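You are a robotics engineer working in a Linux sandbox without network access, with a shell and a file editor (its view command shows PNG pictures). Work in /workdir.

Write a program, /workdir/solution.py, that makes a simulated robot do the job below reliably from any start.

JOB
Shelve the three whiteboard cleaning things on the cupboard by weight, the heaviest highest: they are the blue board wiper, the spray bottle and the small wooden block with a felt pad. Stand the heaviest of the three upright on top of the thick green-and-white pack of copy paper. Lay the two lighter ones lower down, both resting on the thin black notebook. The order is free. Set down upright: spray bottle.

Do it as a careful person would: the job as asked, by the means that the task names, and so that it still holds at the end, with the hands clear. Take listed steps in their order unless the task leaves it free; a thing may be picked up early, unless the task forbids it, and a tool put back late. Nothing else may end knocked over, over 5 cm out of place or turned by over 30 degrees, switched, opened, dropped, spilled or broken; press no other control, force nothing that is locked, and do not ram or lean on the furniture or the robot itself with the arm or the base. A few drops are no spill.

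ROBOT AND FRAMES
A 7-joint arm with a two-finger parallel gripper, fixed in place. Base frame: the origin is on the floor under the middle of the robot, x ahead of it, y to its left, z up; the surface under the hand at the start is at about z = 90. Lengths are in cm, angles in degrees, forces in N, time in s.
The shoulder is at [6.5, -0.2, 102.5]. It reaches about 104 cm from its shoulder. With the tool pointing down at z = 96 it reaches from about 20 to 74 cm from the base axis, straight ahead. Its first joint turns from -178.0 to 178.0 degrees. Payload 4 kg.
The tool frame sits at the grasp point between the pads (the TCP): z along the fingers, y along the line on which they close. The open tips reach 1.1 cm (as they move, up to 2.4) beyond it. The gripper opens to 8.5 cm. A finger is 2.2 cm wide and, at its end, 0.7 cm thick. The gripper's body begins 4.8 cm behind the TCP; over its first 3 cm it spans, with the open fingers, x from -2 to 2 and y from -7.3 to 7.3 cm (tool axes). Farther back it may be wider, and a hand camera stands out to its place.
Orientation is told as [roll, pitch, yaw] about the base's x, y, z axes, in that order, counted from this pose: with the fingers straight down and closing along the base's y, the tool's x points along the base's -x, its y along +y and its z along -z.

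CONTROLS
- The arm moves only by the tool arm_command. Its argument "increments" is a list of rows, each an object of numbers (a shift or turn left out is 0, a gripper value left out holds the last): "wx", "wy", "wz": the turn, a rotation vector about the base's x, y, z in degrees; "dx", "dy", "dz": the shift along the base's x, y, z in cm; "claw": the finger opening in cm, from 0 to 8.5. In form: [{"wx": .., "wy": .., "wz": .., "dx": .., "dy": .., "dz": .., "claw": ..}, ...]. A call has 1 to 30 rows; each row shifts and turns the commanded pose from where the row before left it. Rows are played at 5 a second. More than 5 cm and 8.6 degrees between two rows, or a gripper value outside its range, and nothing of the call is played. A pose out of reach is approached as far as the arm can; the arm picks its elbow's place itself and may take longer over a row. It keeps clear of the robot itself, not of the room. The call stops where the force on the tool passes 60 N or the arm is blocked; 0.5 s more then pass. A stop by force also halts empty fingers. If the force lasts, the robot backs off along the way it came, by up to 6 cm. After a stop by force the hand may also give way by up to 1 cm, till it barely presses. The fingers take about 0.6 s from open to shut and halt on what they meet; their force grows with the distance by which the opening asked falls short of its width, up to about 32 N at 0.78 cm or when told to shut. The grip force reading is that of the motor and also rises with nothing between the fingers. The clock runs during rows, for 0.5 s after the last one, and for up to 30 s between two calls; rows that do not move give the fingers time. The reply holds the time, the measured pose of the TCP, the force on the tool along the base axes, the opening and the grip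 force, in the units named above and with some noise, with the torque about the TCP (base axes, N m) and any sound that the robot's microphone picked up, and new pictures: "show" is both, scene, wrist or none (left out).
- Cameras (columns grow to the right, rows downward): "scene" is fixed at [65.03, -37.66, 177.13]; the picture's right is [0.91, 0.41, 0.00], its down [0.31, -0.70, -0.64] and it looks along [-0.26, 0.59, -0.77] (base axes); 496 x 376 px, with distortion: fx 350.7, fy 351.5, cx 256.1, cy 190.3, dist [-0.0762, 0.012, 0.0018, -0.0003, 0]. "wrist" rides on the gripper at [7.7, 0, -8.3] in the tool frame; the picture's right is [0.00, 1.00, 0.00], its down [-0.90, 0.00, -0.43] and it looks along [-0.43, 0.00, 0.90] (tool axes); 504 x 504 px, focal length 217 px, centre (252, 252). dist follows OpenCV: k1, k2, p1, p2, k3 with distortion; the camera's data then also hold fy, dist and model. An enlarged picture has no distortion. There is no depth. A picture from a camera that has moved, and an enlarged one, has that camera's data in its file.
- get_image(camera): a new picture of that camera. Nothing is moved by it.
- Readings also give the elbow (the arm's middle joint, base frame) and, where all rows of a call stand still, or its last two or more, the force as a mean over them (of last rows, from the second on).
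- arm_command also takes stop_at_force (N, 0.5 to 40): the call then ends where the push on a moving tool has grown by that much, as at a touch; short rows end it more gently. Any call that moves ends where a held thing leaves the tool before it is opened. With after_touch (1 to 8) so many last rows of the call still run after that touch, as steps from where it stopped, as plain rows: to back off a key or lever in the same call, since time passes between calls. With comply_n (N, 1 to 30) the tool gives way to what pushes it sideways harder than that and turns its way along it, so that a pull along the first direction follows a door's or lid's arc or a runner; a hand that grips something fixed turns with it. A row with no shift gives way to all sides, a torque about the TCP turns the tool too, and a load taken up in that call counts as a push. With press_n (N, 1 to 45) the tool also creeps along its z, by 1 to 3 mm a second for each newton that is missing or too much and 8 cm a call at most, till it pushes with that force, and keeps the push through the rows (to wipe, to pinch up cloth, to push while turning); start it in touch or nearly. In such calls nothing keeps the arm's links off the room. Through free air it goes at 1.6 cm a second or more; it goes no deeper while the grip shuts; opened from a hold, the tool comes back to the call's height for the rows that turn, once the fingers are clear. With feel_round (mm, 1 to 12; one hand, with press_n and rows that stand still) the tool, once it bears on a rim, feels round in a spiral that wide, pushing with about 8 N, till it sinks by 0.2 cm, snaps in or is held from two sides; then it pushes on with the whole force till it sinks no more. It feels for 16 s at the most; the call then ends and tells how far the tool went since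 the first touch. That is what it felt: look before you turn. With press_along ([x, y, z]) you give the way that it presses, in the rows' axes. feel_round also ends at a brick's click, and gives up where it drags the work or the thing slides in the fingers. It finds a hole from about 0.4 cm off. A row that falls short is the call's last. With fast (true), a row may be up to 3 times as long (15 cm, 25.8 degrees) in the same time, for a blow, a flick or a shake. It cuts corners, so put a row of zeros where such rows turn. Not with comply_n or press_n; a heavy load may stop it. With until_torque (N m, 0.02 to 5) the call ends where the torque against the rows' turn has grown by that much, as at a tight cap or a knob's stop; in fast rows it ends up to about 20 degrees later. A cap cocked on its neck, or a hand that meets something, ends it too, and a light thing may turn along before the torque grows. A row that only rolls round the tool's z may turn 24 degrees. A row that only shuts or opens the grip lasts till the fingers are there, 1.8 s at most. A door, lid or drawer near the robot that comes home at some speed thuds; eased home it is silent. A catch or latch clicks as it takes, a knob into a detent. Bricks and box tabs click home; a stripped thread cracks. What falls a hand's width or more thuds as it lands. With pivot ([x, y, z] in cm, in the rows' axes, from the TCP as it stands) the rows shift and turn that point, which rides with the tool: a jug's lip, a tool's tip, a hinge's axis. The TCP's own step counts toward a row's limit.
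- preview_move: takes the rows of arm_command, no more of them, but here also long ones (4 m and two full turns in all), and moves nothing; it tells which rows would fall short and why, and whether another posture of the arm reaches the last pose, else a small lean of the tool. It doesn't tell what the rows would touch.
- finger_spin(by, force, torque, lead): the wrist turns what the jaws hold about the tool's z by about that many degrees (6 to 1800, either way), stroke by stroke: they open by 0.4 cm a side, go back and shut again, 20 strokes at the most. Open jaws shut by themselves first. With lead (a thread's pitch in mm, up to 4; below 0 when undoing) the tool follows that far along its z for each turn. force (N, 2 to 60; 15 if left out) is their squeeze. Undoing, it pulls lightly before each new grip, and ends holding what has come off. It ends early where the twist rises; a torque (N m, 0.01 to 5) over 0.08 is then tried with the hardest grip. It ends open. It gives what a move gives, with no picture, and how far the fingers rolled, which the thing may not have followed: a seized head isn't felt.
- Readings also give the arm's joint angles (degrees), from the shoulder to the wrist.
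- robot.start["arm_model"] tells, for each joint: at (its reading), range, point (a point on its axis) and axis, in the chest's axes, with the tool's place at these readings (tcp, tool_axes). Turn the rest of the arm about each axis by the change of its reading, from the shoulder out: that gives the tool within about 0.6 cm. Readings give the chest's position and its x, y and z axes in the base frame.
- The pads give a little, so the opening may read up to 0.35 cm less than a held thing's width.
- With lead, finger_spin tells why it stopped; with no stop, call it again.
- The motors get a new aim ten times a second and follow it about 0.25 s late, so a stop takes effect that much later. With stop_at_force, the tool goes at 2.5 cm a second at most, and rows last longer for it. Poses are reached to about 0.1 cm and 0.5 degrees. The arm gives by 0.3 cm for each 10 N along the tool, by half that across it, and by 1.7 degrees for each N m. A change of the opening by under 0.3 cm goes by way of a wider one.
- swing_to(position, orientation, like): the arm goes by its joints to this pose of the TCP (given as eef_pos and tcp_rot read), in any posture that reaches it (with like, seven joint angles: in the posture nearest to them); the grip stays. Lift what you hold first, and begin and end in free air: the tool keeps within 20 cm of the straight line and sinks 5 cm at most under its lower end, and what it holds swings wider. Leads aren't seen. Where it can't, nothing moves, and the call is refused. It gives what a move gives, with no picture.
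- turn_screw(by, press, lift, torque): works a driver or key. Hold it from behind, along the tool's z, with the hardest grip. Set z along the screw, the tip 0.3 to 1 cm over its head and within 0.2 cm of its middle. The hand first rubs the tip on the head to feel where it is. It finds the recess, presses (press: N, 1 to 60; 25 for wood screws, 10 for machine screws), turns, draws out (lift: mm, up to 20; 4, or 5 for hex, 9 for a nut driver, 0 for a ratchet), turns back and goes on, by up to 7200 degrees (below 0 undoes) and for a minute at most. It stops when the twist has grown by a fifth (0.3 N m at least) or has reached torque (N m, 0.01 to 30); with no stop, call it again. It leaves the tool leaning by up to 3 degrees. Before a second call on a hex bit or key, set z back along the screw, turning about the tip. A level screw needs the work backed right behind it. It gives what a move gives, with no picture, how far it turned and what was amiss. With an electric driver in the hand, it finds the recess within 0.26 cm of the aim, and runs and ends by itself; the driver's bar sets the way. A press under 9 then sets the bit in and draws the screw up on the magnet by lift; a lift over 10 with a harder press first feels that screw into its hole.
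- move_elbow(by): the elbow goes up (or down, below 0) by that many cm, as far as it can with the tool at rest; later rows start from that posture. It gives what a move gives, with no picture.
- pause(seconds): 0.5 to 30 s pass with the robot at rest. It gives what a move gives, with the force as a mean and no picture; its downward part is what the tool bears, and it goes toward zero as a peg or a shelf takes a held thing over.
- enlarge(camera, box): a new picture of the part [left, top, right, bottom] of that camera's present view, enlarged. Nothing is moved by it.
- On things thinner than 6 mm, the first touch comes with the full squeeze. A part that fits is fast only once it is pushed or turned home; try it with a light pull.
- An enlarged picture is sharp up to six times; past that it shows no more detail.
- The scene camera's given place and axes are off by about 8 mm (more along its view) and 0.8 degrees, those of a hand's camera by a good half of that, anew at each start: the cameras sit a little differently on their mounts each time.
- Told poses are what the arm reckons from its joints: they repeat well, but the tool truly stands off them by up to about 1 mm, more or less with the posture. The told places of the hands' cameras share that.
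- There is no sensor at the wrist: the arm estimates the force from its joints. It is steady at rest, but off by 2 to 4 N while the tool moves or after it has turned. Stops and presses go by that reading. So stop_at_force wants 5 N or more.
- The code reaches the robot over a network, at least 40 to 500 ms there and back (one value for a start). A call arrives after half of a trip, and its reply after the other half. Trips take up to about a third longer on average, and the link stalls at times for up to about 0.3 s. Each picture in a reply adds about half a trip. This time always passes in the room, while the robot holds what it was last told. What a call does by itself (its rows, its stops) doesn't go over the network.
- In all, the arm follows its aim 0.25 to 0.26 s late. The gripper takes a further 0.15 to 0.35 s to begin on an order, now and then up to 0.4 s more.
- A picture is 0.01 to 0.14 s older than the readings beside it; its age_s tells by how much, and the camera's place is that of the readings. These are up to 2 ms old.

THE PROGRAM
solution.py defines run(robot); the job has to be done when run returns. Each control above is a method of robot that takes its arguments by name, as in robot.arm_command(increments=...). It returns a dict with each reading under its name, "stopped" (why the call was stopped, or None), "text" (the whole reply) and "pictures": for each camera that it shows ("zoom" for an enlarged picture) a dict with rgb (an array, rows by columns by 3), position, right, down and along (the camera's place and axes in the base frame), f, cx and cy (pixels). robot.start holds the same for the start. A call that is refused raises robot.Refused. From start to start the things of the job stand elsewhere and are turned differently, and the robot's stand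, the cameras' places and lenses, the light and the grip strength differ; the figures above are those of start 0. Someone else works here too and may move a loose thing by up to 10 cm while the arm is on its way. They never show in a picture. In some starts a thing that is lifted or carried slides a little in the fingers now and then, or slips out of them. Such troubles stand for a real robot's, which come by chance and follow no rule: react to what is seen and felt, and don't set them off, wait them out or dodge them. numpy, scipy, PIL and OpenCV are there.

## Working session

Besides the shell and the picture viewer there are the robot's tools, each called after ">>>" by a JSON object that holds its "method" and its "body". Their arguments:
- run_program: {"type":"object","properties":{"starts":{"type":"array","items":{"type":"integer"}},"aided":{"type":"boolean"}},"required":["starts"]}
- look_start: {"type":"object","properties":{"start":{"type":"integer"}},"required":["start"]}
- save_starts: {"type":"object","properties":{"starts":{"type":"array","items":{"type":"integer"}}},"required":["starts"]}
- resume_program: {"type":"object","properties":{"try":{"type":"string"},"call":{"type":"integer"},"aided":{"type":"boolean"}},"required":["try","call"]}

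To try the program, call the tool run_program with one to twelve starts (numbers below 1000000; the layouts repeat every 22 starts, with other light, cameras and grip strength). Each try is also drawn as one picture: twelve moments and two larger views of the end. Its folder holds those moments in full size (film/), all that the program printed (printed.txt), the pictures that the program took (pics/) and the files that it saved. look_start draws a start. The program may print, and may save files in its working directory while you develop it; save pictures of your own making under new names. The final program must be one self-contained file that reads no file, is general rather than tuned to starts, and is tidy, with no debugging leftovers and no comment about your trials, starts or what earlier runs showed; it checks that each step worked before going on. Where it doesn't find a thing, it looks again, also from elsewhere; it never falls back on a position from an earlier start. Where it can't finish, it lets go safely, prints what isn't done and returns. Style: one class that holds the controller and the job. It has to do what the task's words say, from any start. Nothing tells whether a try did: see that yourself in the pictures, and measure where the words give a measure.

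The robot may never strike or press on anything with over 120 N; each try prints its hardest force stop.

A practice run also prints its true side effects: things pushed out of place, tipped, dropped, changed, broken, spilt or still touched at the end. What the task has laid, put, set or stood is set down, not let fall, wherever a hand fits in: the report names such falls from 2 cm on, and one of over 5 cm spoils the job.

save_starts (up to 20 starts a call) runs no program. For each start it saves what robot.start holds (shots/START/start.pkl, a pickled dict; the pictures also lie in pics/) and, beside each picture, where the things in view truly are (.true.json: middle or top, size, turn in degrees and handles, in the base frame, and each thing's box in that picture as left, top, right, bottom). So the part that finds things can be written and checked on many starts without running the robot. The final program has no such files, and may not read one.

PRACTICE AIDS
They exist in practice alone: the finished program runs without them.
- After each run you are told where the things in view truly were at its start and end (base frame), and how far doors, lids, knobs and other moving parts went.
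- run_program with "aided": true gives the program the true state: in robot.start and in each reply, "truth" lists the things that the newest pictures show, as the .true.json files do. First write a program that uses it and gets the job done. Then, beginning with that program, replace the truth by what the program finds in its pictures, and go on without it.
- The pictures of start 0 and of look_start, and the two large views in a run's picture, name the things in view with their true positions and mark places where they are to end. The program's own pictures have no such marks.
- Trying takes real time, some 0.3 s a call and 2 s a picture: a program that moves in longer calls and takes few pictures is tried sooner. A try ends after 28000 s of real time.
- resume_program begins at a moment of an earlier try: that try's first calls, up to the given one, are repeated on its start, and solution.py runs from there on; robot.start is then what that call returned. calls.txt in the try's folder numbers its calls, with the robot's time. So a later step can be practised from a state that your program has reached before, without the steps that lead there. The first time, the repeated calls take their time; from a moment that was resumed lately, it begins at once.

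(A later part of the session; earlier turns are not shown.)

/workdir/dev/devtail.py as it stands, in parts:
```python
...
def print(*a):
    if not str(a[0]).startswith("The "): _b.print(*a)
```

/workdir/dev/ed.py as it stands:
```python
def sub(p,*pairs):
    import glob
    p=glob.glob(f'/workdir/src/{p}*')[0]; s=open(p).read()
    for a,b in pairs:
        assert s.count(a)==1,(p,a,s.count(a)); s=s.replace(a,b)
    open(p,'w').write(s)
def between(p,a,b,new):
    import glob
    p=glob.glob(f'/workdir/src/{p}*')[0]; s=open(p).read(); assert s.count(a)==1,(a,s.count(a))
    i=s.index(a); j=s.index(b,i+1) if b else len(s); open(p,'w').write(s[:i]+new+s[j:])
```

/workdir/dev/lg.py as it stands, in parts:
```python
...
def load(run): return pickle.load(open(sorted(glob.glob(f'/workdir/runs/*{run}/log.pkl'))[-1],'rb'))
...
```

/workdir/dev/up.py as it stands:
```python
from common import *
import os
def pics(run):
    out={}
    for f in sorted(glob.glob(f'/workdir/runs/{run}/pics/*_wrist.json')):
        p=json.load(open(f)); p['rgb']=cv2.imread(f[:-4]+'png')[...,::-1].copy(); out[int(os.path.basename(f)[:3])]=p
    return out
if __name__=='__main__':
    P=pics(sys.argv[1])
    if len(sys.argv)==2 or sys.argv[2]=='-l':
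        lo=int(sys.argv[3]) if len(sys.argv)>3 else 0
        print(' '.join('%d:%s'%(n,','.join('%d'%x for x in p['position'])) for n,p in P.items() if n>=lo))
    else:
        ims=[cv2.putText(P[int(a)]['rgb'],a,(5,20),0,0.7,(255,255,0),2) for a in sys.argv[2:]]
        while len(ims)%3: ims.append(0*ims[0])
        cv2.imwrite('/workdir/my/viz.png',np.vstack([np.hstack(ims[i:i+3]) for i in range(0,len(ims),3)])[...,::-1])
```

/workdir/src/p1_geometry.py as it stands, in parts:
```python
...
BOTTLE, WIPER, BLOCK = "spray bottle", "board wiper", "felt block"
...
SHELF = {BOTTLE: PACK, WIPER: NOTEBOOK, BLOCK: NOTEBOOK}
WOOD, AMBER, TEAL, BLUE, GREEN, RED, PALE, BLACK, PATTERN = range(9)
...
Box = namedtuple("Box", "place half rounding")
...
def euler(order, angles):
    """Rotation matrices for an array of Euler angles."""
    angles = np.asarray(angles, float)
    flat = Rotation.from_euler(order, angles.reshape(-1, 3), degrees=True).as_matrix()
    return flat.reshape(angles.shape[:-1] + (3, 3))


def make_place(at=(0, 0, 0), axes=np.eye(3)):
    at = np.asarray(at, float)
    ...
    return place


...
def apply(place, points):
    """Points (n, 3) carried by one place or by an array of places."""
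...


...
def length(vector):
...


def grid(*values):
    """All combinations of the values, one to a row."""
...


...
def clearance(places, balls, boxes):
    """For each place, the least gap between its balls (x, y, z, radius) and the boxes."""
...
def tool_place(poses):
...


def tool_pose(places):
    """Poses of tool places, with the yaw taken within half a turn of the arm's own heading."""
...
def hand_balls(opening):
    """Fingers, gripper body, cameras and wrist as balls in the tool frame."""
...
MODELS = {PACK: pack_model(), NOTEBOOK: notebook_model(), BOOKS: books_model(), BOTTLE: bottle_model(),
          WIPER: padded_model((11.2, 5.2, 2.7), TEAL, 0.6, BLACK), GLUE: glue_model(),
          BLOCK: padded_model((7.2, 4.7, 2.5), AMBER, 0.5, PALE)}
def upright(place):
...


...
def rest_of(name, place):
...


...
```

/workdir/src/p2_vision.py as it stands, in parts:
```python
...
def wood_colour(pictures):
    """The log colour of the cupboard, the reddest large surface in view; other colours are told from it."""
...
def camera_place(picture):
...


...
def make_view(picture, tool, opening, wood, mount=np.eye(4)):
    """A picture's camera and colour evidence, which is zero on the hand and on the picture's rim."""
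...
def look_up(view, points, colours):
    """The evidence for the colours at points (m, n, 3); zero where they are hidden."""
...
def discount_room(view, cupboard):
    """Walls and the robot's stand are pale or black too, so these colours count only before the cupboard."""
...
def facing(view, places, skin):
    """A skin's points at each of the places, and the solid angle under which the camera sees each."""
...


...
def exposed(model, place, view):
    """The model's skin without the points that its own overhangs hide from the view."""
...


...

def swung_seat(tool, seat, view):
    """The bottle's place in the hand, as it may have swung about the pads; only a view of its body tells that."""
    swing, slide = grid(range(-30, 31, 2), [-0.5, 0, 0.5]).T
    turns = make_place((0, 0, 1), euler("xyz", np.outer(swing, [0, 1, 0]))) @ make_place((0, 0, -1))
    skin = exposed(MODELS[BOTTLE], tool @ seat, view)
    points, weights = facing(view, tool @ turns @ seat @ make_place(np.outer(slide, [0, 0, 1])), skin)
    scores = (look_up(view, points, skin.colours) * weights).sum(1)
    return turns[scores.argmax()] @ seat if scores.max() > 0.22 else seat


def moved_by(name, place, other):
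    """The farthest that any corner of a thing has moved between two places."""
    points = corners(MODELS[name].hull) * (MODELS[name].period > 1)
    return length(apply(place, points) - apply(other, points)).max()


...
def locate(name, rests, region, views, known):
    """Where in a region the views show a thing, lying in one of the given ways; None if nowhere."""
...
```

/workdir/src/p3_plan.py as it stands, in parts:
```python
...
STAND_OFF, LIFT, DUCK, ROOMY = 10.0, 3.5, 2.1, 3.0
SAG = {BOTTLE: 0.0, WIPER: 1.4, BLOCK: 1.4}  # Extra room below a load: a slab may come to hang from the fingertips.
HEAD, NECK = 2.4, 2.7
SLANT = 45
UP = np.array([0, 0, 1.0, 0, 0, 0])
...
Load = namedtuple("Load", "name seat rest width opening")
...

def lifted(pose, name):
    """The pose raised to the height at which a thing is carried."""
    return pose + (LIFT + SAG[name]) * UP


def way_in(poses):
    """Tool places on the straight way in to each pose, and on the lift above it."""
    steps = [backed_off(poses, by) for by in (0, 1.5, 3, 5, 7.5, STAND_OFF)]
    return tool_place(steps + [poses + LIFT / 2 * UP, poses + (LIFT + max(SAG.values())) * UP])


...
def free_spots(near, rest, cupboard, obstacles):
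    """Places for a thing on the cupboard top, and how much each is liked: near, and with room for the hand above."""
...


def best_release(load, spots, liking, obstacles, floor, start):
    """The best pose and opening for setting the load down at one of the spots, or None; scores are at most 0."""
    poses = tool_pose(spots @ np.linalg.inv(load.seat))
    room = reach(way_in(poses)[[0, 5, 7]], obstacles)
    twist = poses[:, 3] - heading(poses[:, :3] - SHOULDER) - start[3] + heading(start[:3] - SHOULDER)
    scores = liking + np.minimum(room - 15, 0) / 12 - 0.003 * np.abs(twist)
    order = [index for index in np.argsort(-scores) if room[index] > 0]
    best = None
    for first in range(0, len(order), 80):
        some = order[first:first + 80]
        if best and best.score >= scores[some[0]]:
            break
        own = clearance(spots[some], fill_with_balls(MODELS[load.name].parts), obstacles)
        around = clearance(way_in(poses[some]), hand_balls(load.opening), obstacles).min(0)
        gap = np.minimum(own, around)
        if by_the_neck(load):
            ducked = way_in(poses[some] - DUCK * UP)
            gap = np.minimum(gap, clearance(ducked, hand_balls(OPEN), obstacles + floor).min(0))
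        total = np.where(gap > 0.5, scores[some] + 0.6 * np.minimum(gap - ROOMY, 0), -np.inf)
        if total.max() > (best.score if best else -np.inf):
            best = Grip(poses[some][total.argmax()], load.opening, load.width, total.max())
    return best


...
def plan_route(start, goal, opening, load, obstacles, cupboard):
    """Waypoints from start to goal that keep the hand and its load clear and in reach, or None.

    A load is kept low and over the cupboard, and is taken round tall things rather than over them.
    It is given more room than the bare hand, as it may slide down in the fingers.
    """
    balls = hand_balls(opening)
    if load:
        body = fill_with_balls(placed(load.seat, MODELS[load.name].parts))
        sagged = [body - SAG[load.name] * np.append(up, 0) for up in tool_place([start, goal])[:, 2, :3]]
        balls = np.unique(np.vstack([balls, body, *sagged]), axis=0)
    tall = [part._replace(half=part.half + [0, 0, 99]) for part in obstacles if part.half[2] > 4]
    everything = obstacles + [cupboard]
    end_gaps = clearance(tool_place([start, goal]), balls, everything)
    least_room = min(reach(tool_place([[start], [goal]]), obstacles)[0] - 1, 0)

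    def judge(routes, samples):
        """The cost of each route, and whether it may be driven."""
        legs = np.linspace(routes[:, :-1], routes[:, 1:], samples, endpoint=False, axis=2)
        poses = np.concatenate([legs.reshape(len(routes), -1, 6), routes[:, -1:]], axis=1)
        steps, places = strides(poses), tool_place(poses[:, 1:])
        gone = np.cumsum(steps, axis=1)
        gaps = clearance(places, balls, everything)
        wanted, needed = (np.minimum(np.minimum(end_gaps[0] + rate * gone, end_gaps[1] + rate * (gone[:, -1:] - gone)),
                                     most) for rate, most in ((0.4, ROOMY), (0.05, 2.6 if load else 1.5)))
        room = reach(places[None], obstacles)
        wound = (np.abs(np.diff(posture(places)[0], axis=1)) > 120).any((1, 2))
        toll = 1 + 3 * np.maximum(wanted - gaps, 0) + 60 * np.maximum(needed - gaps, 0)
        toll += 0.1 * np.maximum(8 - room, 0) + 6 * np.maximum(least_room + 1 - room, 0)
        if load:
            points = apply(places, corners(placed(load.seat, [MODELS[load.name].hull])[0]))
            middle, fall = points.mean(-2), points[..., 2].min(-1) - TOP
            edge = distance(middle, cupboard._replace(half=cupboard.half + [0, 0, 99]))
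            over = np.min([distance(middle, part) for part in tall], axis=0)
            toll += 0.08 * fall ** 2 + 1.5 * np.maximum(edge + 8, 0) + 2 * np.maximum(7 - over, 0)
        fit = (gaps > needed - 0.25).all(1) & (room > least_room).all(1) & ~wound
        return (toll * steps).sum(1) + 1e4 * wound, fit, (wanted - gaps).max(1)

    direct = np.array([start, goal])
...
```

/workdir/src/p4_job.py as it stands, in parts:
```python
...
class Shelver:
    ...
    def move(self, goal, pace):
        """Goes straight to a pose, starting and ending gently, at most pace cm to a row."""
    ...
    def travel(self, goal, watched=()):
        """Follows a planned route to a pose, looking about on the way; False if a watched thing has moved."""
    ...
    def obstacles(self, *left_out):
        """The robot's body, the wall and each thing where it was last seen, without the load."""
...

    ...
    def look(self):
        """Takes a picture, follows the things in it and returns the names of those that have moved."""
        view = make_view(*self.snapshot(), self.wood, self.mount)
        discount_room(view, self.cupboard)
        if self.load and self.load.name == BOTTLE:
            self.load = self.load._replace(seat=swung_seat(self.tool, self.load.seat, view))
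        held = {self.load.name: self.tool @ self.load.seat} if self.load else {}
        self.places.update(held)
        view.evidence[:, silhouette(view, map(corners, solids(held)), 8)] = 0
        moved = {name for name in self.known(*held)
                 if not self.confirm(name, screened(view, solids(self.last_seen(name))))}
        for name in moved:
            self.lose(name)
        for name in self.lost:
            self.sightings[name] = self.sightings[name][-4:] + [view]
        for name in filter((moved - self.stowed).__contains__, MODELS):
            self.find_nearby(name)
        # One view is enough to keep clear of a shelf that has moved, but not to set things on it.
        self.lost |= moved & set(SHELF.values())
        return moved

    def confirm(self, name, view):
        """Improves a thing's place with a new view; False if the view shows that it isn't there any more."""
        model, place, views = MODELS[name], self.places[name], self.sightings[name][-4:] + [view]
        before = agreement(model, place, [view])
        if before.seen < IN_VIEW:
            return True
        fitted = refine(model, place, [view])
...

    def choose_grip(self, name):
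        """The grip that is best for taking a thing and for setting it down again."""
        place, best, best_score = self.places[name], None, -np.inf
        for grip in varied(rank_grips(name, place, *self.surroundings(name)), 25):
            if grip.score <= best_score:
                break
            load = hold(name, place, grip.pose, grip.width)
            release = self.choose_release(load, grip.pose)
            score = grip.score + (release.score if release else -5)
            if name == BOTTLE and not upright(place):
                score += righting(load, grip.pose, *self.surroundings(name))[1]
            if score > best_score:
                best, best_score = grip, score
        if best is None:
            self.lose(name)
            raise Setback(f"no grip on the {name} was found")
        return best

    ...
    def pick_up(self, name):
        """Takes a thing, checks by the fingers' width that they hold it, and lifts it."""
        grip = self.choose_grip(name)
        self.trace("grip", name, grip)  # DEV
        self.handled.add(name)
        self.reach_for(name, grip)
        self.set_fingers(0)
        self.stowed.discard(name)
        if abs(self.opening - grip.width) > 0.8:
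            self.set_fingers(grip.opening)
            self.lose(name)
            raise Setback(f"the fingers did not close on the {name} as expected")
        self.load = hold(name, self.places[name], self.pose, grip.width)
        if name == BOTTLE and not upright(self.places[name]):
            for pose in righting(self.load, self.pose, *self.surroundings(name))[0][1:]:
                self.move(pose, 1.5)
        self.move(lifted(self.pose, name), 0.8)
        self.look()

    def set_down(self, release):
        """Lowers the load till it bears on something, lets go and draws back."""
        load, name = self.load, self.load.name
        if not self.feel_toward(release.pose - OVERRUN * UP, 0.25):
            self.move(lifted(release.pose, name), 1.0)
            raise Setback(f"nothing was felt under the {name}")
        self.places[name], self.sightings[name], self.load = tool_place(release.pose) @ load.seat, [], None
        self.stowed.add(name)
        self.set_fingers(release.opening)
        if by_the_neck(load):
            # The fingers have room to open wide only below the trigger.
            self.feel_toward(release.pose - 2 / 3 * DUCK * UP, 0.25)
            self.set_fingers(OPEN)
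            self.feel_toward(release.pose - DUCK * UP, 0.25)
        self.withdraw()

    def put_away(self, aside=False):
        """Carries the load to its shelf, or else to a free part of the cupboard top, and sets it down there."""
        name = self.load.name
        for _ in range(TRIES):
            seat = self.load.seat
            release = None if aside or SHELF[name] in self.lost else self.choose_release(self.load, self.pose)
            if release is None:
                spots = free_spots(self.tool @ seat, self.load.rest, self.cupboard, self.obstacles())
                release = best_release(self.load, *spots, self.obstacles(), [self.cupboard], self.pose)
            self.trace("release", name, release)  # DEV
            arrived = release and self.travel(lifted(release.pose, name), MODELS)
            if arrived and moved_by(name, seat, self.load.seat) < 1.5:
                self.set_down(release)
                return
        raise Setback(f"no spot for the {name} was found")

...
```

View /workdir/my/viz.png

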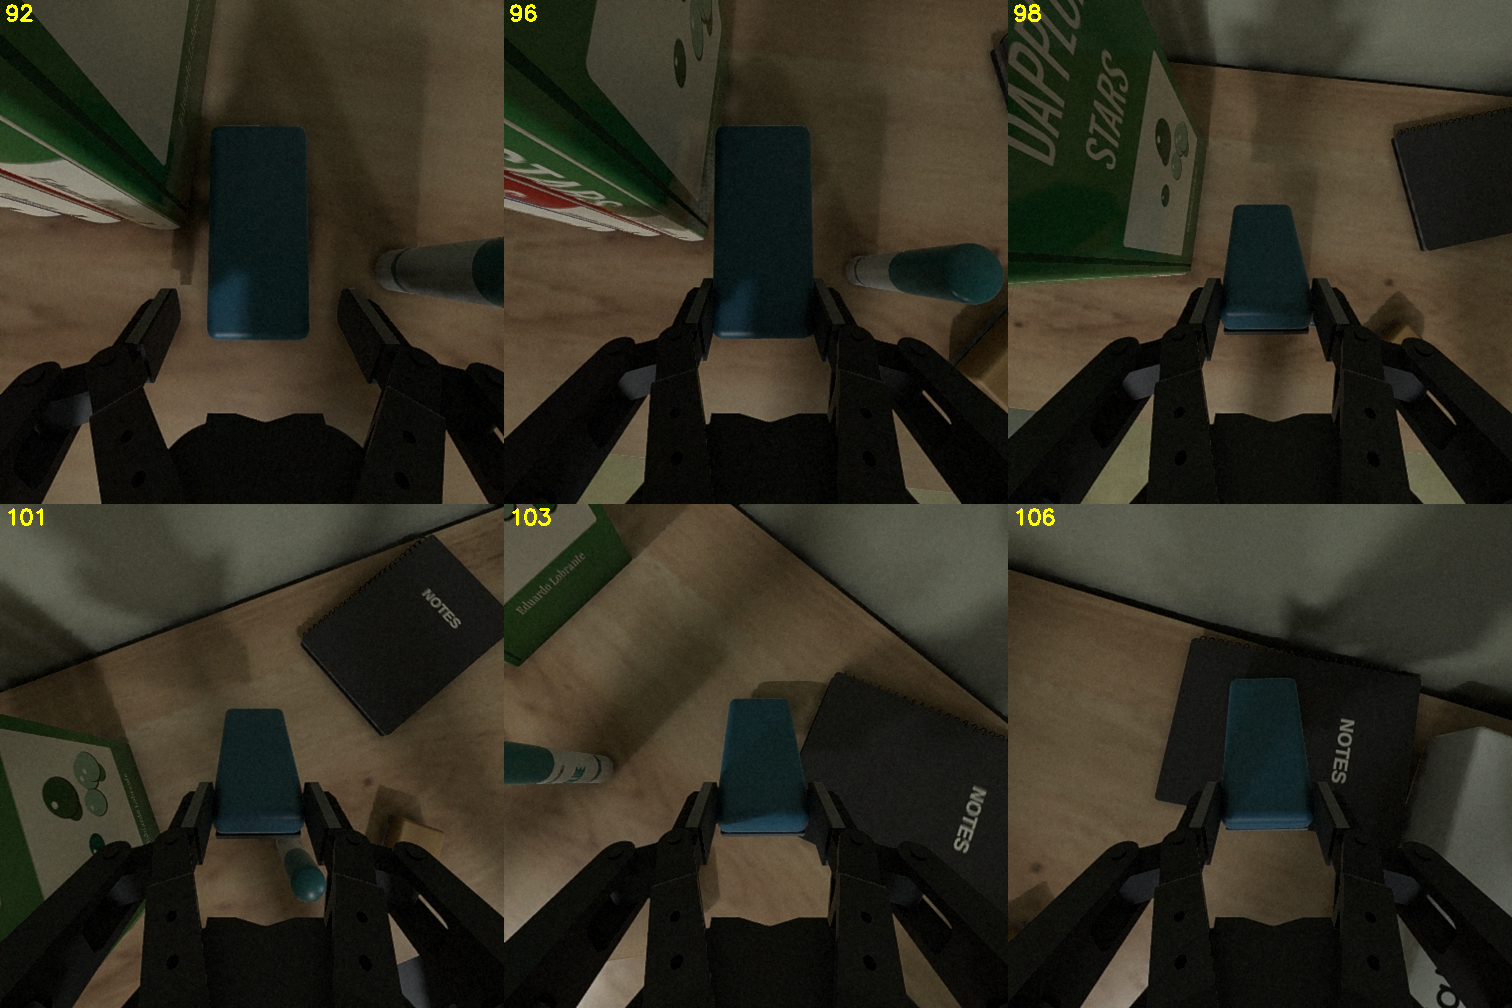

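```bash
cd /workdir/dev; cat build.py x_slack.py; cat > hs3.py <<'E'
from common import *
from up import pics
D=[d for d in pickle.load(open('held.pkl','rb')) if d[6][0]==WIPER]; res=[]
def fit(tool,seat,v):
    M=MODELS[WIPER]
    swing,slide=grid(range(-85,86,5),np.arange(0,2.1,0.5)).T
    turns=make_place((0,0,1.5),euler('xyz',np.outer(swing,[0,1,0])))@make_place(np.outer(slide,-tool[2,:3])-(0,0,1.5))
    pts,w=facing(v,tool@turns@seat,M.skin); sc=(look_up(v,pts,M.skin.colours)*w).sum(1); b=sc.argmax()
    return swing[b],slide[b],sc[b],sc[swing==0].max(),sc[b]/w[b].sum()
for run,n,shot,wood,mount,cup,ld,dz,tilt in D:
    ld=Load(*ld); v=make_view(*shot,wood,mount); discount_room(v,Box(*cup))
    res.append((dz,tilt,*fit(shot[1],ld.seat,v)))
    if abs(res[-1][2])>10: print(run,n,np.round(res[-1],2))
r=np.array(res); print(len(r),np.unique(r[:,2],return_counts=True),np.percentile(r[:,4],[0,5,50]),np.percentile(r[:,6],[0,5,50]))
P=pics('037_start355'); wood=wood_colour([P[n] for n in list(P)[:8]])
p0,t0,_=D[0][2]; cam=np.linalg.inv(t0)@camera_place(p0)
tool=lambda n: camera_place(P[n])@np.linalg.inv(cam)
v=make_view(P[92],tool(92),8.5,wood); pl=locate(WIPER,[np.eye(4)],Box(make_place(tool(92)[:3,3]),np.full(3,10.),0),[v],{})
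seat=np.linalg.inv(tool(92))@pl; print(seat[:3,3],tool_pose(tool(92)))
for n in (96,98,101,103,106): print(n,tool_pose(tool(n)).round(1),np.round(fit(tool(n),seat,make_view(P[n],tool(n),5.2,wood)),2))
E
python3 hs3.py
```

```text
import glob,sys
src='\n\n\n'.join(open(f).read().strip('\n') for f in sorted(glob.glob('/workdir/src/p*.py')))+'\n'
if 'final' in sys.argv: src=''.join(l for l in src.splitlines(True) if not l.rstrip().endswith('# DEV'))
else:
    src+=open('/workdir/dev/devtail.py').read()
    for a in sys.argv[1:]: src+=open(a).read()
open('/workdir/solution.py','w').write(src); compile(src,'solution.py','exec'); print(len(src.splitlines()),'lines')

def _hook(s):
    real = Shelver.check_grip; count = {}
    def fake(self):
        if self.load:
            n = count[self.load.name] = count.get(self.load.name, 0) + 1
            if (self.load.name, n) in ((WIPER, 2), (BLOCK, 1)):
                self.reading = dict(self.reading, grip_force=0.2)
        real(self)
    Shelver.check_grip = fake
013_start13 68 [ 0.12  0.32 15.    1.5   0.24  0.23  0.55]
014_start49 59 [-0.12  0.35 15.    1.    0.28  0.28  0.73]
014_start59 71 [  0.14   1.92 -25.     0.5    0.26   0.26   0.75]
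014_start64 87 [  0.21   2.9  -70.     0.     0.19   0.18   0.49]
014_start64 89 [  0.21   2.9  -70.     0.     0.2    0.18   0.5 ]
014_start65 64 [ -0.07   0.31 -15.     1.     0.22   0.21   0.73]
014_start65 66 [  0.28   3.64 -15.     1.     0.22   0.22   0.73]
014_start69 66 [-0.04  0.4  30.    2.    0.19  0.16  0.55]
014_start71 88 [ -0.02   0.1  -20.     0.     0.31   0.31   0.77]
014_start71 119 [ 0.11  0.1  15.    1.5   0.15  0.14  0.47]
015_start22 145 [  0.54   0.7  -20.     0.5    0.31   0.3    0.74]
015_start22 147 [  0.49   0.61 -20.     0.5    0.31   0.3    0.75]
015_start26 53 [ 0.03  0.2  30.    2.    0.15  0.11  0.53]
015_start28 59 [  0.08   0.14 -25.     0.     0.25   0.24   0.57]
015_start39 57 [-0.07  0.41 25.    1.5   0.18  0.17  0.53]
015_start41 95 [ 0.    0.1  25.    1.5   0.17  0.16  0.49]
015_start59 109 [  0.07   2.6  -15.     0.5    0.26   0.25   0.76]
015_start71 55 [  0.08   0.52 -25.     0.     0.23   0.23   0.59]
020_start112 55 [ 0.05  0.2  35.    2.    0.14  0.11  0.46]
020_start112 61 [-0.03  0.32 35.    2.    0.16  0.13  0.53]
020_start114 53 [ 0.07  0.3  35.    2.    0.15  0.11  0.48]
020_start116 74 [  0.02   0.22 -15.     0.     0.28   0.28   0.58]
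020_start147 58 [  0.07   5.1  -15.     0.5    0.25   0.25   0.77]
024_start226 126 [  0.56   0.65 -15.     0.5    0.26   0.25   0.73]
024_start227 93 [-0.04  7.   25.    1.5   0.23  0.2   0.62]
024_start233 61 [ 0.49  0.9  30.    2.    0.14  0.14  0.5 ]
025_start234 27 [-0.06 10.34 15.    1.    0.19  0.18  0.7 ]
025_start234 30 [ -0.01   0.03 -15.     0.5    0.18   0.17   0.53]
025_start234 33 [ -0.02   0.13 -35.     1.5    0.18   0.16   0.51]
025_start234 35 [ -0.05   0.03 -35.     1.5    0.18   0.16   0.51]
025_start234 106 [  0.05   0.2  -15.     0.     0.31   0.3    0.79]
025_start234 108 [  0.02   0.41 -15.     0.     0.31   0.31   0.8 ]
025_start234 110 [  0.33   2.9  -15.     0.     0.31   0.3    0.8 ]
025_start234 112 [  0.35   2.56 -15.     0.     0.31   0.3    0.8 ]
025_start234 199 [ -0.04   8.56 -35.     1.     0.16   0.14   0.67]
025_start234 201 [-0.03  6.29 80.    2.    0.16  0.14  0.76]
025_start234 203 [-0.01  3.9  80.    2.    0.1   0.02  0.46]
025_start234 205 [-0.01  8.6  75.    2.    0.09 -0.03  0.51]
025_start234 281 [ 0.08  0.14 30.    2.    0.17  0.16  0.64]
025_start234 283 [ 0.03  0.1  35.    2.    0.15  0.15  0.61]
025_start234 340 [ 0.13  0.1  35.    2.    0.15  0.14  0.6 ]
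025_start234 342 [ 0.03  0.1  25.    2.    0.16  0.15  0.59]
025_start234 419 [ 0.07  0.1  45.    1.5   0.06  0.03  0.5 ]
025_start234 421 [  0.06   0.22 -80.     0.5    0.07   0.06   0.17]
025_start234 424 [  0.06   0.1  -60.     1.5    0.16   0.15   0.45]
025_start234 456 [  0.01   0.4  -75.     0.5    0.17   0.16   0.39]
025_start234 458 [ -0.09   0.45 -25.     2.     0.06   0.06   0.25]
025_start234 460 [-0.04  0.3  40.    1.5   0.06  0.04  0.41]
026_start240 122 [  0.68   1.9  -15.     1.     0.28   0.28   0.77]
026_start240 124 [  0.64   1.8  -15.     1.     0.29   0.29   0.8 ]
026_start243 100 [ -0.01   0.86 -15.     0.5    0.28   0.28   0.75]
026_start244 57 [-0.02  0.2  25.    1.5   0.14  0.11  0.43]
026_start244 63 [ 0.08  0.3  35.    2.    0.16  0.13  0.55]
026_start244 65 [ 0.08  0.32 35.    2.    0.16  0.12  0.54]
028_start248 85 [  0.04   0.1  -20.     0.     0.23   0.23   0.54]
028_start314 100 [-0.08  0.35 15.    1.    0.25  0.25  0.8 ]
028_start314 102 [ -0.01   0.35 -20.     0.     0.22   0.22   0.57]
029_start257 106 [ 0.06  0.22 15.    1.5   0.24  0.22  0.62]
029_start314 152 [  1.72   9.   -15.     1.     0.21   0.2    0.68]
029_start314 154 [  1.74   8.9  -20.     1.5    0.21   0.2    0.72]
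029_start314 156 [  1.73   8.9  -15.     1.     0.21   0.2    0.68]
029_start314 158 [  1.69   8.8  -15.     1.     0.2    0.2    0.67]
032_start332 65 [ 0.17  0.8  25.    2.    0.17  0.16  0.51]
034_start44014 67 [  0.72   0.8  -20.     1.     0.26   0.25   0.78]
034_start44014 189 [  0.13   0.1  -15.     1.     0.27   0.27   0.8 ]
034_start44014 191 [ 0.06  0.   15.    1.5   0.18  0.17  0.58]
034_start44014 254 [ -0.09   0.4  -55.     2.     0.13   0.11   0.39]
034_start44014 256 [ -0.1    0.41 -55.     2.     0.13   0.11   0.38]
034_start5000 152 [ -0.01   0.19 -20.     0.     0.25   0.25   0.55]
034_start5000 154 [  0.12   0.72 -20.     0.     0.29   0.28   0.64]
328 (array([-80., -75., -70., -60., -55., -35., -25., -20., -15., -10.,  -5.,   0.,   5.,  10.,  15.,  25.,  30.,  35.,  40.,  45.,  75.,  80.]), array([ 1,  1,  2,  1,  2,  3,  4,  9, 18, 50, 90, 85, 26,  7,  7,  6,  4,  7,  1,  1,  1,  2])) [0.06 0.16 0.28] [0.17 0.49 0.78]
[2.61 0.3  4.43] [18.51 48.27 92.54 51.01 -0.48 29.85]
96 [18.5 48.3 97.5 51.  -0.5 29.9] [5.   0.5  0.33 0.33 0.84]
98 [ 23.8  48.  105.9  51.   -0.5  29.8] [-50.     0.     0.14   0.06   0.62]
101 [ 29.9  50.2 104.5  23.4  -0.3  30. ] [-50.     0.     0.14   0.06   0.61]
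103 [40.9 41.  99.1 86.8 -0.3 31.5] [-30.     2.     0.16   0.08   0.67]
106 [56.9 34.8 99.  62.6  0.  30.8] [-20.     1.5    0.2    0.16   0.75]
```

```bash
cd /workdir/dev; cat > hs4.py <<'E'
from common import *
from up import pics
D=[d for d in pickle.load(open('held.pkl','rb')) if d[6][0]==WIPER]; res=[]
def fit(tool,seat,v):
    pts,w=facing(v,(tool@seat)[None],MODELS[WIPER].skin)
    return ((look_up(v,pts,WOOD)>0)*w).sum()/w.sum()
for run,n,shot,wood,mount,cup,ld,dz,tilt in D:
    ld=Load(*ld); v=make_view(*shot,wood,mount)
    res.append((dz,tilt,fit(shot[1],ld.seat,v)))
    if res[-1][2]>0.08: print(run,n,np.round(res[-1],2))
r=np.array(res); print(np.percentile(r[:,2],[50,90,97]))
P=pics('037_start355'); wood=wood_colour([P[n] for n in list(P)[:8]])
p0,t0,_=D[0][2]; cam=np.linalg.inv(t0)@camera_place(p0)
tool=lambda n: camera_place(P[n])@np.linalg.inv(cam)
v=make_view(P[92],tool(92),8.5,wood); pl=locate(WIPER,[np.eye(4)],Box(make_place(tool(92)[:3,3]),np.full(3,10.),0),[v],{})
seat=np.linalg.inv(tool(92))@pl
for n in (96,98,101,103,106): print(n,np.round(fit(tool(n),seat,make_view(P[n],tool(n),5.2,wood)),2))
# how often are grips off-centre?
from lg import *
off={WIPER:[],BLOCK:[]}
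for f in sorted(sum([glob.glob(f'/workdir/runs/{a}*/log.pkl') for a in ('014','015','02','03')],[])):
    for name,k,r,t in pickle.load(open(f,'rb')):
        if name=='trace' and k[0]=='grip' and k[1]!=BOTTLE and upright(r['places'][k[1]]):
            pad=apply(tool_place(k[2][0]),np.array([[0,0,1.]]))[0]; off[k[1]].append(length((pad-r['places'][k[1]][:3,3])[:2]))
for k,v in off.items(): print(k,np.histogram(v,[0,0.4,0.9,1.6,2.2,3,5])[0])
E
python3 hs4.py
```

```text
020_start113 55 [1.58 4.73 0.17]
020_start113 57 [1.55 0.46 0.15]
024_start237 67 [0.22 3.69 0.09]
024_start237 69 [0.27 3.78 0.09]
[0.02 0.05 0.07]
96 0.02
98 0.47
101 0.45
103 0.37
106 0.07
board wiper [91  1 24  1 12  1]
felt block [57 19 19  5  0  0]
```

```bash
cd /workdir/dev; cat > e43.py <<'E'
from ed import *
between('p2','def swung_seat(','def moved_by(','''def best_swing(name, tool, seat, view, most, slides):
    """A load's seat after the swing about the pads that suits the view best, and the evidence for it."""
    swing, slide = grid(range(-most, most + 1, 2), slides).T
    turns = make_place((0, 0, 1), euler("xyz", np.outer(swing, [0, 1, 0]))) @ make_place((0, 0, -1))
    skin = exposed(MODELS[name], tool @ seat, view)
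    points, weights = facing(view, tool @ turns @ seat @ make_place(np.outer(slide, [0, 0, 1])), skin)
    scores = (look_up(view, points, skin.colours) * weights).sum(1)
    return turns[scores.argmax()] @ seat, scores.max()


def present_seat(name, tool, seat, view):
    """A load's place in the hand, as it may have swung about the pads.

    For the bottle, only a view of its body tells that. The wiper has swung if wood shows where it was.
    """
    if name == BOTTLE:
        swung, evidence = best_swing(name, tool, seat, view, 30, [-0.5, 0, 0.5])
        return swung if evidence > 0.22 else seat
    points, weights = facing(view, (tool @ seat)[None], MODELS[name].skin)
    if name == WIPER and weights[look_up(view, points, WOOD) > 0].sum() > 0.25 * weights.sum():
        return best_swing(name, tool, seat, view, 90, [-2, -1, 0])[0]
    return seat


''')
sub('p3',("SAG = {BOTTLE: 0.0, WIPER: 1.4, BLOCK: 1.4}  # Extra room below a load: a slab may come to hang from the fingertips.\n",""),
('''def lifted(pose, name):
    """The pose raised to the height at which a thing is carried."""
    return pose + (LIFT + SAG[name]) * UP
''','''def sag(load):
    """The extra room below a load: a slab may slide and swing down, the farther the more it is held off centre."""
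    x, _, z, _ = load.seat @ MODELS[load.name].hull.place[:, 3]
    return 0.0 if load.name == BOTTLE else 1 + 1.3 * np.hypot(x, z - 1)


def lifted(pose, load):
    """The pose raised to the height at which the load is carried."""
    return pose + (LIFT + sag(load)) * UP
'''),
("[poses + LIFT / 2 * UP, poses + (LIFT + max(SAG.values())) * UP])","[poses + share * LIFT * UP for share in (0.5, 1.4)])"),
("""        sagged = [body - SAG[load.name] * np.append(up, 0) for up in tool_place([start, goal])[:, 2, :3]]
        balls = np.unique(np.vstack([balls, body, *sagged]), axis=0)
""","""        balls = np.vstack([balls, body])
"""),
("""2 * np.maximum(7 - over, 0)
""","""2 * np.maximum(7 - over, 0)
            sagged = make_place((0, 0, -sag(load))) @ places
            toll += 4 * np.clip(ROOMY - clearance(sagged, body, everything), 0, sag(load))
"""),
("""        around = clearance(way_in(poses[some]), hand_balls(load.opening), obstacles).min(0)
        gap = np.minimum(own, around)
""","""        way, hand = way_in(poses[some]), hand_balls(load.opening)
        gap = np.minimum(own, clearance(way, hand, obstacles).min(0)) * (clearance(way[1], hand, floor) > 0.7)
"""))
sub('p4',("lifted(self.pose, name)","lifted(self.pose, self.load)"),
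("self.move(lifted(release.pose, name), 1.0)","self.move(lifted(release.pose, load), 1.0)"),
("self.travel(lifted(release.pose, name), MODELS)","self.travel(lifted(release.pose, self.load), MODELS)"),
("""            if release is None:
                spots = free_spots(self.tool @ seat, self.load.rest, self.cupboard, self.obstacles())
                release = best_release(self.load, *spots, self.obstacles(), [self.cupboard], self.pose)
""","""            release = release or self.choose_aside(self.load.rest) or self.choose_aside(rest_of(name, self.tool @ seat))
"""),
('''    def choose_grip(self, name):''','''    def choose_aside(self, rest):
        """How to set the load on a free part of the cupboard top, resting in the given way; None if it can't be."""
        spots = free_spots(self.tool @ self.load.seat, rest, self.cupboard, self.obstacles())
        return best_release(self.load, *spots, self.obstacles(), [self.cupboard], self.pose)

    def choose_grip(self, name):'''),
("""        if self.load and self.load.name == BOTTLE:
            self.load = self.load._replace(seat=swung_seat(self.tool, self.load.seat, view))
""","""        swung = self.follow_load(view) if self.load else set()
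"""),
("""        self.lost |= moved & set(SHELF.values())
        return moved
""",'''        self.lost |= moved & set(SHELF.values())
        return moved | swung

    def follow_load(self, view):
        """Notes how the load now sits in the hand; the set returned holds its name if it has swung far."""
        name, seat = self.load.name, self.load.seat
        self.load = self.load._replace(seat=present_seat(name, self.tool, seat, view))
        return {name} if moved_by(name, seat, self.load.seat) > 3 else set()
'''))
E
python3 e43.py
cat > x_end.py <<'E'

def _hook(s):
    # prefer grips near the wiper's end, to exercise the off-centre handling
    global slab_grips
    real = slab_grips
    def ends(name, place):
        for poses, width, liking in real(name, place):
            pad = apply(tool_place(poses), np.array([[0, 0, 1.]]))[:, 0]
            yield poses, width, liking + upright(place) * (0.25 if name == WIPER else 0.5) * length((pad - place[:3, 3])[:, :2]) ** 2
    slab_grips = ends
E
python3 build.py x_end.py; python3 lint.py; awk 'length>120 && !/DEV/' ../src/*.py
```

```text
1512 lines
unused run
```

>>> {"method": "run_program", "body": {"starts": [355,341,343,344,113,314,138,361], "aided": true}}

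```text
start 355: the program ran to its end; ended at 245 s after 115 calls; force stops 0; side effects: none; picture: runs/038_start355/film.png
truly, at the start (base frame, cm): alcohol spray bottle middle [38.0, 61.1, 101.2], turned 154.0 degrees; ream of paper middle [68.5, 15.4, 92.6], turned 42.0 degrees; felt cleaning block middle [30.6, 32.7, 91.2], turned -175.0 degrees; notebook middle [54.5, 41.4, 90.6], turned -117.0 degrees; board wiper middle [27.6, 54.3, 91.3], turned -132.0 degrees; glue stick middle [26.4, 44.8, 94.8], turned 45.0 degrees; alcohol spray bottle trigger middle [40.8, 59.7, 108.0], turned to -0.0 degrees (shut 0.0, open 20.0)
truly, at the end (base frame, cm): alcohol spray bottle middle [69.8, 14.3, 106.4], turned 146.0 degrees; ream of paper middle [68.5, 15.4, 92.6], turned 42.0 degrees; felt cleaning block middle [56.8, 36.6, 92.5], turned 153.0 degrees; notebook middle [54.5, 41.4, 90.6], turned -117.0 degrees; board wiper middle [50.1, 43.4, 92.6], turned -117.0 degrees; book middle [22.4, 61.4, 101.7], turned -45.0 degrees; book middle [19.8, 64.1, 101.7], turned -45.0 degrees; book middle [17.2, 66.7, 101.7], turned -45.0 degrees; glue stick middle [26.4, 44.8, 94.8], turned 45.0 degrees
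truly, parts that move: alcohol spray bottle trigger turns from 0 (shut) to 20 (open) degrees: -0 at the start, -0 to -0 on the way, -0 at the end

start 341: the program ran to its end; ended at 281 s after 115 calls; force stops 0; side effects: none; picture: runs/038_start341/film.png
truly, at the start (base frame, cm): alcohol spray bottle middle [24.0, 53.6, 101.2], turned -135.0 degrees; ream of paper middle [62.1, 20.9, 92.6], turned 109.0 degrees; felt cleaning block middle [22.2, 35.9, 91.2], turned 73.0 degrees; notebook middle [42.4, 44.4, 90.6], turned 140.0 degrees; board wiper middle [5.9, 45.4, 91.3], turned 86.0 degrees; alcohol spray bottle trigger middle [26.2, 55.7, 108.0], turned to -0.0 degrees (shut 0.0, open 20.0); glue stick middle [19.3, 44.8, 94.8], turned 45.0 degrees; book middle [15.4, 61.4, 101.7], turned -45.0 degrees
truly, at the end (base frame, cm): alcohol spray bottle middle [63.4, 20.3, 106.4], turned 168.0 degrees; ream of paper middle [62.1, 20.9, 92.6], turned 109.0 degrees; felt cleaning block middle [44.5, 46.9, 92.5], turned -10.0 degrees; notebook middle [42.4, 44.4, 90.6], turned 140.0 degrees; board wiper middle [39.1, 40.8, 92.6], turned -41.0 degrees; alcohol spray bottle trigger middle [66.4, 19.7, 113.2], turned to -0.0 degrees (shut 0.0, open 20.0)
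truly, parts that move: alcohol spray bottle trigger turns from 0 (shut) to 20 (open) degrees: -0 at the start, -0 to -0 on the way, -0 at the end

start 343: the program ran to its end; ended at 468 s after 212 calls; force stops 0; side effects: none; picture: runs/038_start343/film.png
truly, at the start (base frame, cm): alcohol spray bottle middle [67.3, 14.5, 101.2], turned -5.0 degrees; ream of paper middle [41.6, -36.5, 92.6], turned 159.0 degrees; felt cleaning block middle [35.3, 20.9, 91.2], turned -15.0 degrees; notebook middle [60.8, -7.4, 90.6], turned 97.0 degrees; board wiper middle [33.2, 35.3, 91.3], turned 45.0 degrees; book middle [54.3, 27.6, 101.7], turned -90.0 degrees; book middle [54.3, 31.3, 101.7], turned -90.0 degrees; book middle [54.3, 35.0, 101.7], turned -90.0 degrees; glue stick middle [45.3, 13.0, 94.8], turned 0.0 degrees; alcohol spray bottle trigger middle [64.2, 14.7, 108.0], turned to -0.0 degrees (shut 0.0, open 20.0)
truly, at the end (base frame, cm): alcohol spray bottle middle [41.9, -35.7, 106.4], turned -66.0 degrees; ream of paper middle [41.6, -36.5, 92.6], turned 159.0 degrees; felt cleaning block middle [65.8, -6.2, 92.5], turned -84.0 degrees; notebook middle [60.8, -7.4, 90.6], turned 97.0 degrees; board wiper middle [56.2, -7.9, 92.6], turned -83.0 degrees; alcohol spray bottle trigger middle [40.6, -32.9, 113.2], turned to -0.0 degrees (shut 0.0, open 20.0)
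truly, parts that move: alcohol spray bottle trigger turns from 0 (shut) to 20 (open) degrees: -0 at the start, -0 to -0 on the way, -0 at the end
Setback: the spray bottle slipped out of the fingers
Setback: the board wiper slipped out of the fingers
Setback: the board wiper slipped out of the fingers
Setback: the load no longer hung firm and free

start 344: the program ran to its end; ended at 248 s after 111 calls; force stops 0; side effects: none; picture: runs/038_start344/film.png
truly, at the start (base frame, cm): alcohol spray bottle middle [33.1, 48.7, 101.2], turned -132.0 degrees; ream of paper middle [68.7, 16.0, 92.6], turned 146.0 degrees; felt cleaning block middle [18.4, 33.9, 91.2], turned 45.0 degrees; notebook middle [43.4, 32.4, 90.6], turned -34.0 degrees; board wiper middle [7.5, 39.2, 91.3], turned 110.0 degrees; glue stick middle [22.8, 41.2, 94.8], turned 45.0 degrees; book middle [18.9, 57.9, 101.7], turned -45.0 degrees; book middle [16.3, 60.5, 101.7], turned -45.0 degrees; book middle [13.7, 63.1, 101.7], turned -45.0 degrees; alcohol spray bottle trigger middle [35.1, 51.0, 108.0], turned to -0.0 degrees (shut 0.0, open 20.0)
truly, at the end (base frame, cm): alcohol spray bottle middle [70.0, 16.1, 106.4], turned 177.0 degrees; ream of paper middle [68.7, 16.0, 92.6], turned 146.0 degrees; felt cleaning block middle [41.8, 28.3, 92.5], turned 10.0 degrees; notebook middle [43.4, 32.4, 90.6], turned -34.0 degrees; board wiper middle [46.4, 36.8, 92.6], turned 146.0 degrees; book middle [18.9, 57.9, 101.7], turned -45.0 degrees; book middle [16.3, 60.5, 101.7], turned -45.0 degrees; book middle [13.7, 63.1, 101.7], turned -45.0 degrees; glue stick middle [22.8, 41.2, 94.8], turned 45.0 degrees
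truly, parts that move: alcohol spray bottle trigger turns from 0 (shut) to 20 (open) degrees: -0 at the start, -0 to -0 on the way, -0 at the end; left cupboard door slides from 0 (shut) to 335 (open) mm: 0 at the start, 0 to 0 on the way, 0 at the end

start 113: the program ran to its end; ended at 303 s after 149 calls; force stops 0; side effects: none; picture: runs/038_start113/film.png
truly, at the start (base frame, cm): alcohol spray bottle middle [38.0, 61.1, 101.2], turned 154.0 degrees; ream of paper middle [68.5, 15.4, 92.6], turned 42.0 degrees; felt cleaning block middle [30.6, 32.7, 91.2], turned -175.0 degrees; notebook middle [54.5, 41.4, 90.6], turned -117.0 degrees; board wiper middle [27.6, 54.3, 91.3], turned -132.0 degrees; glue stick middle [26.4, 44.8, 94.8], turned 45.0 degrees; book middle [22.4, 61.4, 101.7], turned -45.0 degrees; book middle [19.8, 64.1, 101.7], turned -45.0 degrees; alcohol spray bottle trigger middle [40.8, 59.7, 108.0], turned to -0.0 degrees (shut 0.0, open 20.0); book middle [17.2, 66.7, 101.7], turned -45.0 degrees
truly, at the end (base frame, cm): alcohol spray bottle middle [69.7, 14.1, 106.4], turned 147.0 degrees; ream of paper middle [68.5, 15.4, 92.6], turned 42.0 degrees; felt cleaning block middle [48.9, 40.6, 92.5], turned 154.0 degrees; notebook middle [54.5, 41.4, 90.6], turned -117.0 degrees; board wiper middle [59.0, 39.5, 92.6], turned -117.0 degrees; glue stick middle [26.4, 44.8, 94.8], turned 45.0 degrees; book middle [22.4, 61.4, 101.7], turned -45.0 degrees; book middle [19.8, 64.1, 101.7], turned -45.0 degrees; book middle [17.2, 66.7, 101.7], turned -45.0 degrees
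truly, parts that move: alcohol spray bottle trigger turns from 0 (shut) to 20 (open) degrees: -0 at the start, -0 to -0 on the way, -0 at the end
Setback: the felt block slipped out of the fingers

start 314: the program ran to its end; ended at 491 s after 227 calls; force stops 0; side effects: none; picture: runs/038_start314/film.png
truly, at the start (base frame, cm): alcohol spray bottle middle [55.5, 21.7, 101.2], turned 0.0 degrees; ream of paper middle [42.6, -36.6, 92.6], turned -13.0 degrees; felt cleaning block middle [39.7, 23.3, 91.2], turned 35.0 degrees; notebook middle [40.7, -5.7, 90.6], turned 36.0 degrees; board wiper middle [36.8, 36.1, 91.3], turned 28.0 degrees; glue stick middle [45.3, 13.0, 94.8], turned 0.0 degrees; alcohol spray bottle trigger middle [52.4, 21.7, 108.0], turned to -0.0 degrees (shut 0.0, open 20.0); book middle [54.3, 27.6, 101.7], turned -90.0 degrees
truly, at the end (base frame, cm): alcohol spray bottle middle [43.2, -36.2, 106.4], turned -88.0 degrees; ream of paper middle [42.6, -36.6, 92.6], turned -13.0 degrees; felt cleaning block middle [40.3, -1.2, 92.5], turned -54.0 degrees; notebook middle [40.7, -5.7, 90.6], turned 36.0 degrees; board wiper middle [44.3, -10.5, 92.6], turned 36.0 degrees; alcohol spray bottle trigger middle [43.0, -33.1, 113.2], turned to -0.0 degrees (shut 0.0, open 20.0)
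truly, parts that move: alcohol spray bottle trigger turns from 0 (shut) to 20 (open) degrees: -0 at the start, -0 to -0 on the way, -0 at the end
Setback: the board wiper is no longer where it was
Setback: no clear route was found
Setback: the board wiper slipped out of the fingers

start 138: the program ran to its end; ended at 290 s after 146 calls; force stops 0; side effects: none; picture: runs/038_start138/film.png
truly, at the start (base frame, cm): alcohol spray bottle middle [55.5, 21.7, 101.2], turned 0.0 degrees; ream of paper middle [42.6, -36.6, 92.6], turned -13.0 degrees; felt cleaning block middle [39.7, 23.3, 91.2], turned 35.0 degrees; notebook middle [40.7, -5.7, 90.6], turned 36.0 degrees; board wiper middle [36.8, 36.1, 91.3], turned 28.0 degrees; alcohol spray bottle trigger middle [52.4, 21.7, 108.0], turned to -0.0 degrees (shut 0.0, open 20.0); glue stick middle [45.3, 13.0, 94.8], turned 0.0 degrees; book middle [54.3, 27.6, 101.7], turned -90.0 degrees; book middle [54.3, 31.3, 101.7], turned -90.0 degrees; book middle [54.3, 35.0, 101.7], turned -90.0 degrees
truly, at the end (base frame, cm): alcohol spray bottle middle [41.5, -35.7, 106.4], turned -74.0 degrees; ream of paper middle [42.6, -36.6, 92.6], turned -13.0 degrees; felt cleaning block middle [45.0, -10.1, 92.5], turned 36.0 degrees; notebook middle [40.7, -5.7, 90.6], turned 36.0 degrees; board wiper middle [38.0, -1.4, 92.6], turned 35.0 degrees; book middle [54.3, 35.0, 101.7], turned -90.0 degrees; book middle [54.3, 31.3, 101.7], turned -90.0 degrees; book middle [54.3, 27.6, 101.7], turned -90.0 degrees; glue stick middle [45.3, 13.0, 94.8], turned 0.0 degrees
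truly, parts that move: alcohol spray bottle trigger turns from 0 (shut) to 20 (open) degrees: -0 at the start, -0 to -0 on the way, -0 at the end

start 361: the program ran to its end; ended at 341 s after 138 calls; force stops 0; side effects: none; picture: runs/038_start361/film.png
truly, at the start (base frame, cm): alcohol spray bottle middle [46.4, 58.3, 101.2], turned -147.0 degrees; ream of paper middle [62.4, 15.2, 92.6], turned 121.0 degrees; felt cleaning block middle [22.7, 41.1, 91.2], turned 42.0 degrees; notebook middle [38.7, 34.6, 90.6], turned 141.0 degrees; board wiper middle [27.7, 62.9, 91.3], turned 60.0 degrees; glue stick middle [22.8, 48.3, 94.8], turned 45.0 degrees
truly, at the end (base frame, cm): alcohol spray bottle middle [63.9, 14.6, 106.4], turned 166.0 degrees; ream of paper middle [62.4, 15.2, 92.6], turned 121.0 degrees; felt cleaning block middle [36.1, 30.4, 92.5], turned -24.0 degrees; notebook middle [38.7, 34.6, 90.6], turned 141.0 degrees; board wiper middle [42.0, 38.5, 92.6], turned -39.0 degrees; alcohol spray bottle trigger middle [66.8, 13.8, 113.2], turned to -0.0 degrees (shut 0.0, open 20.0)
truly, parts that move: alcohol spray bottle trigger turns from 0 (shut) to 20 (open) degrees: -0 at the start, -0 to -0 on the way, -0 at the end
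Setback: the felt block slipped out of the fingers
```

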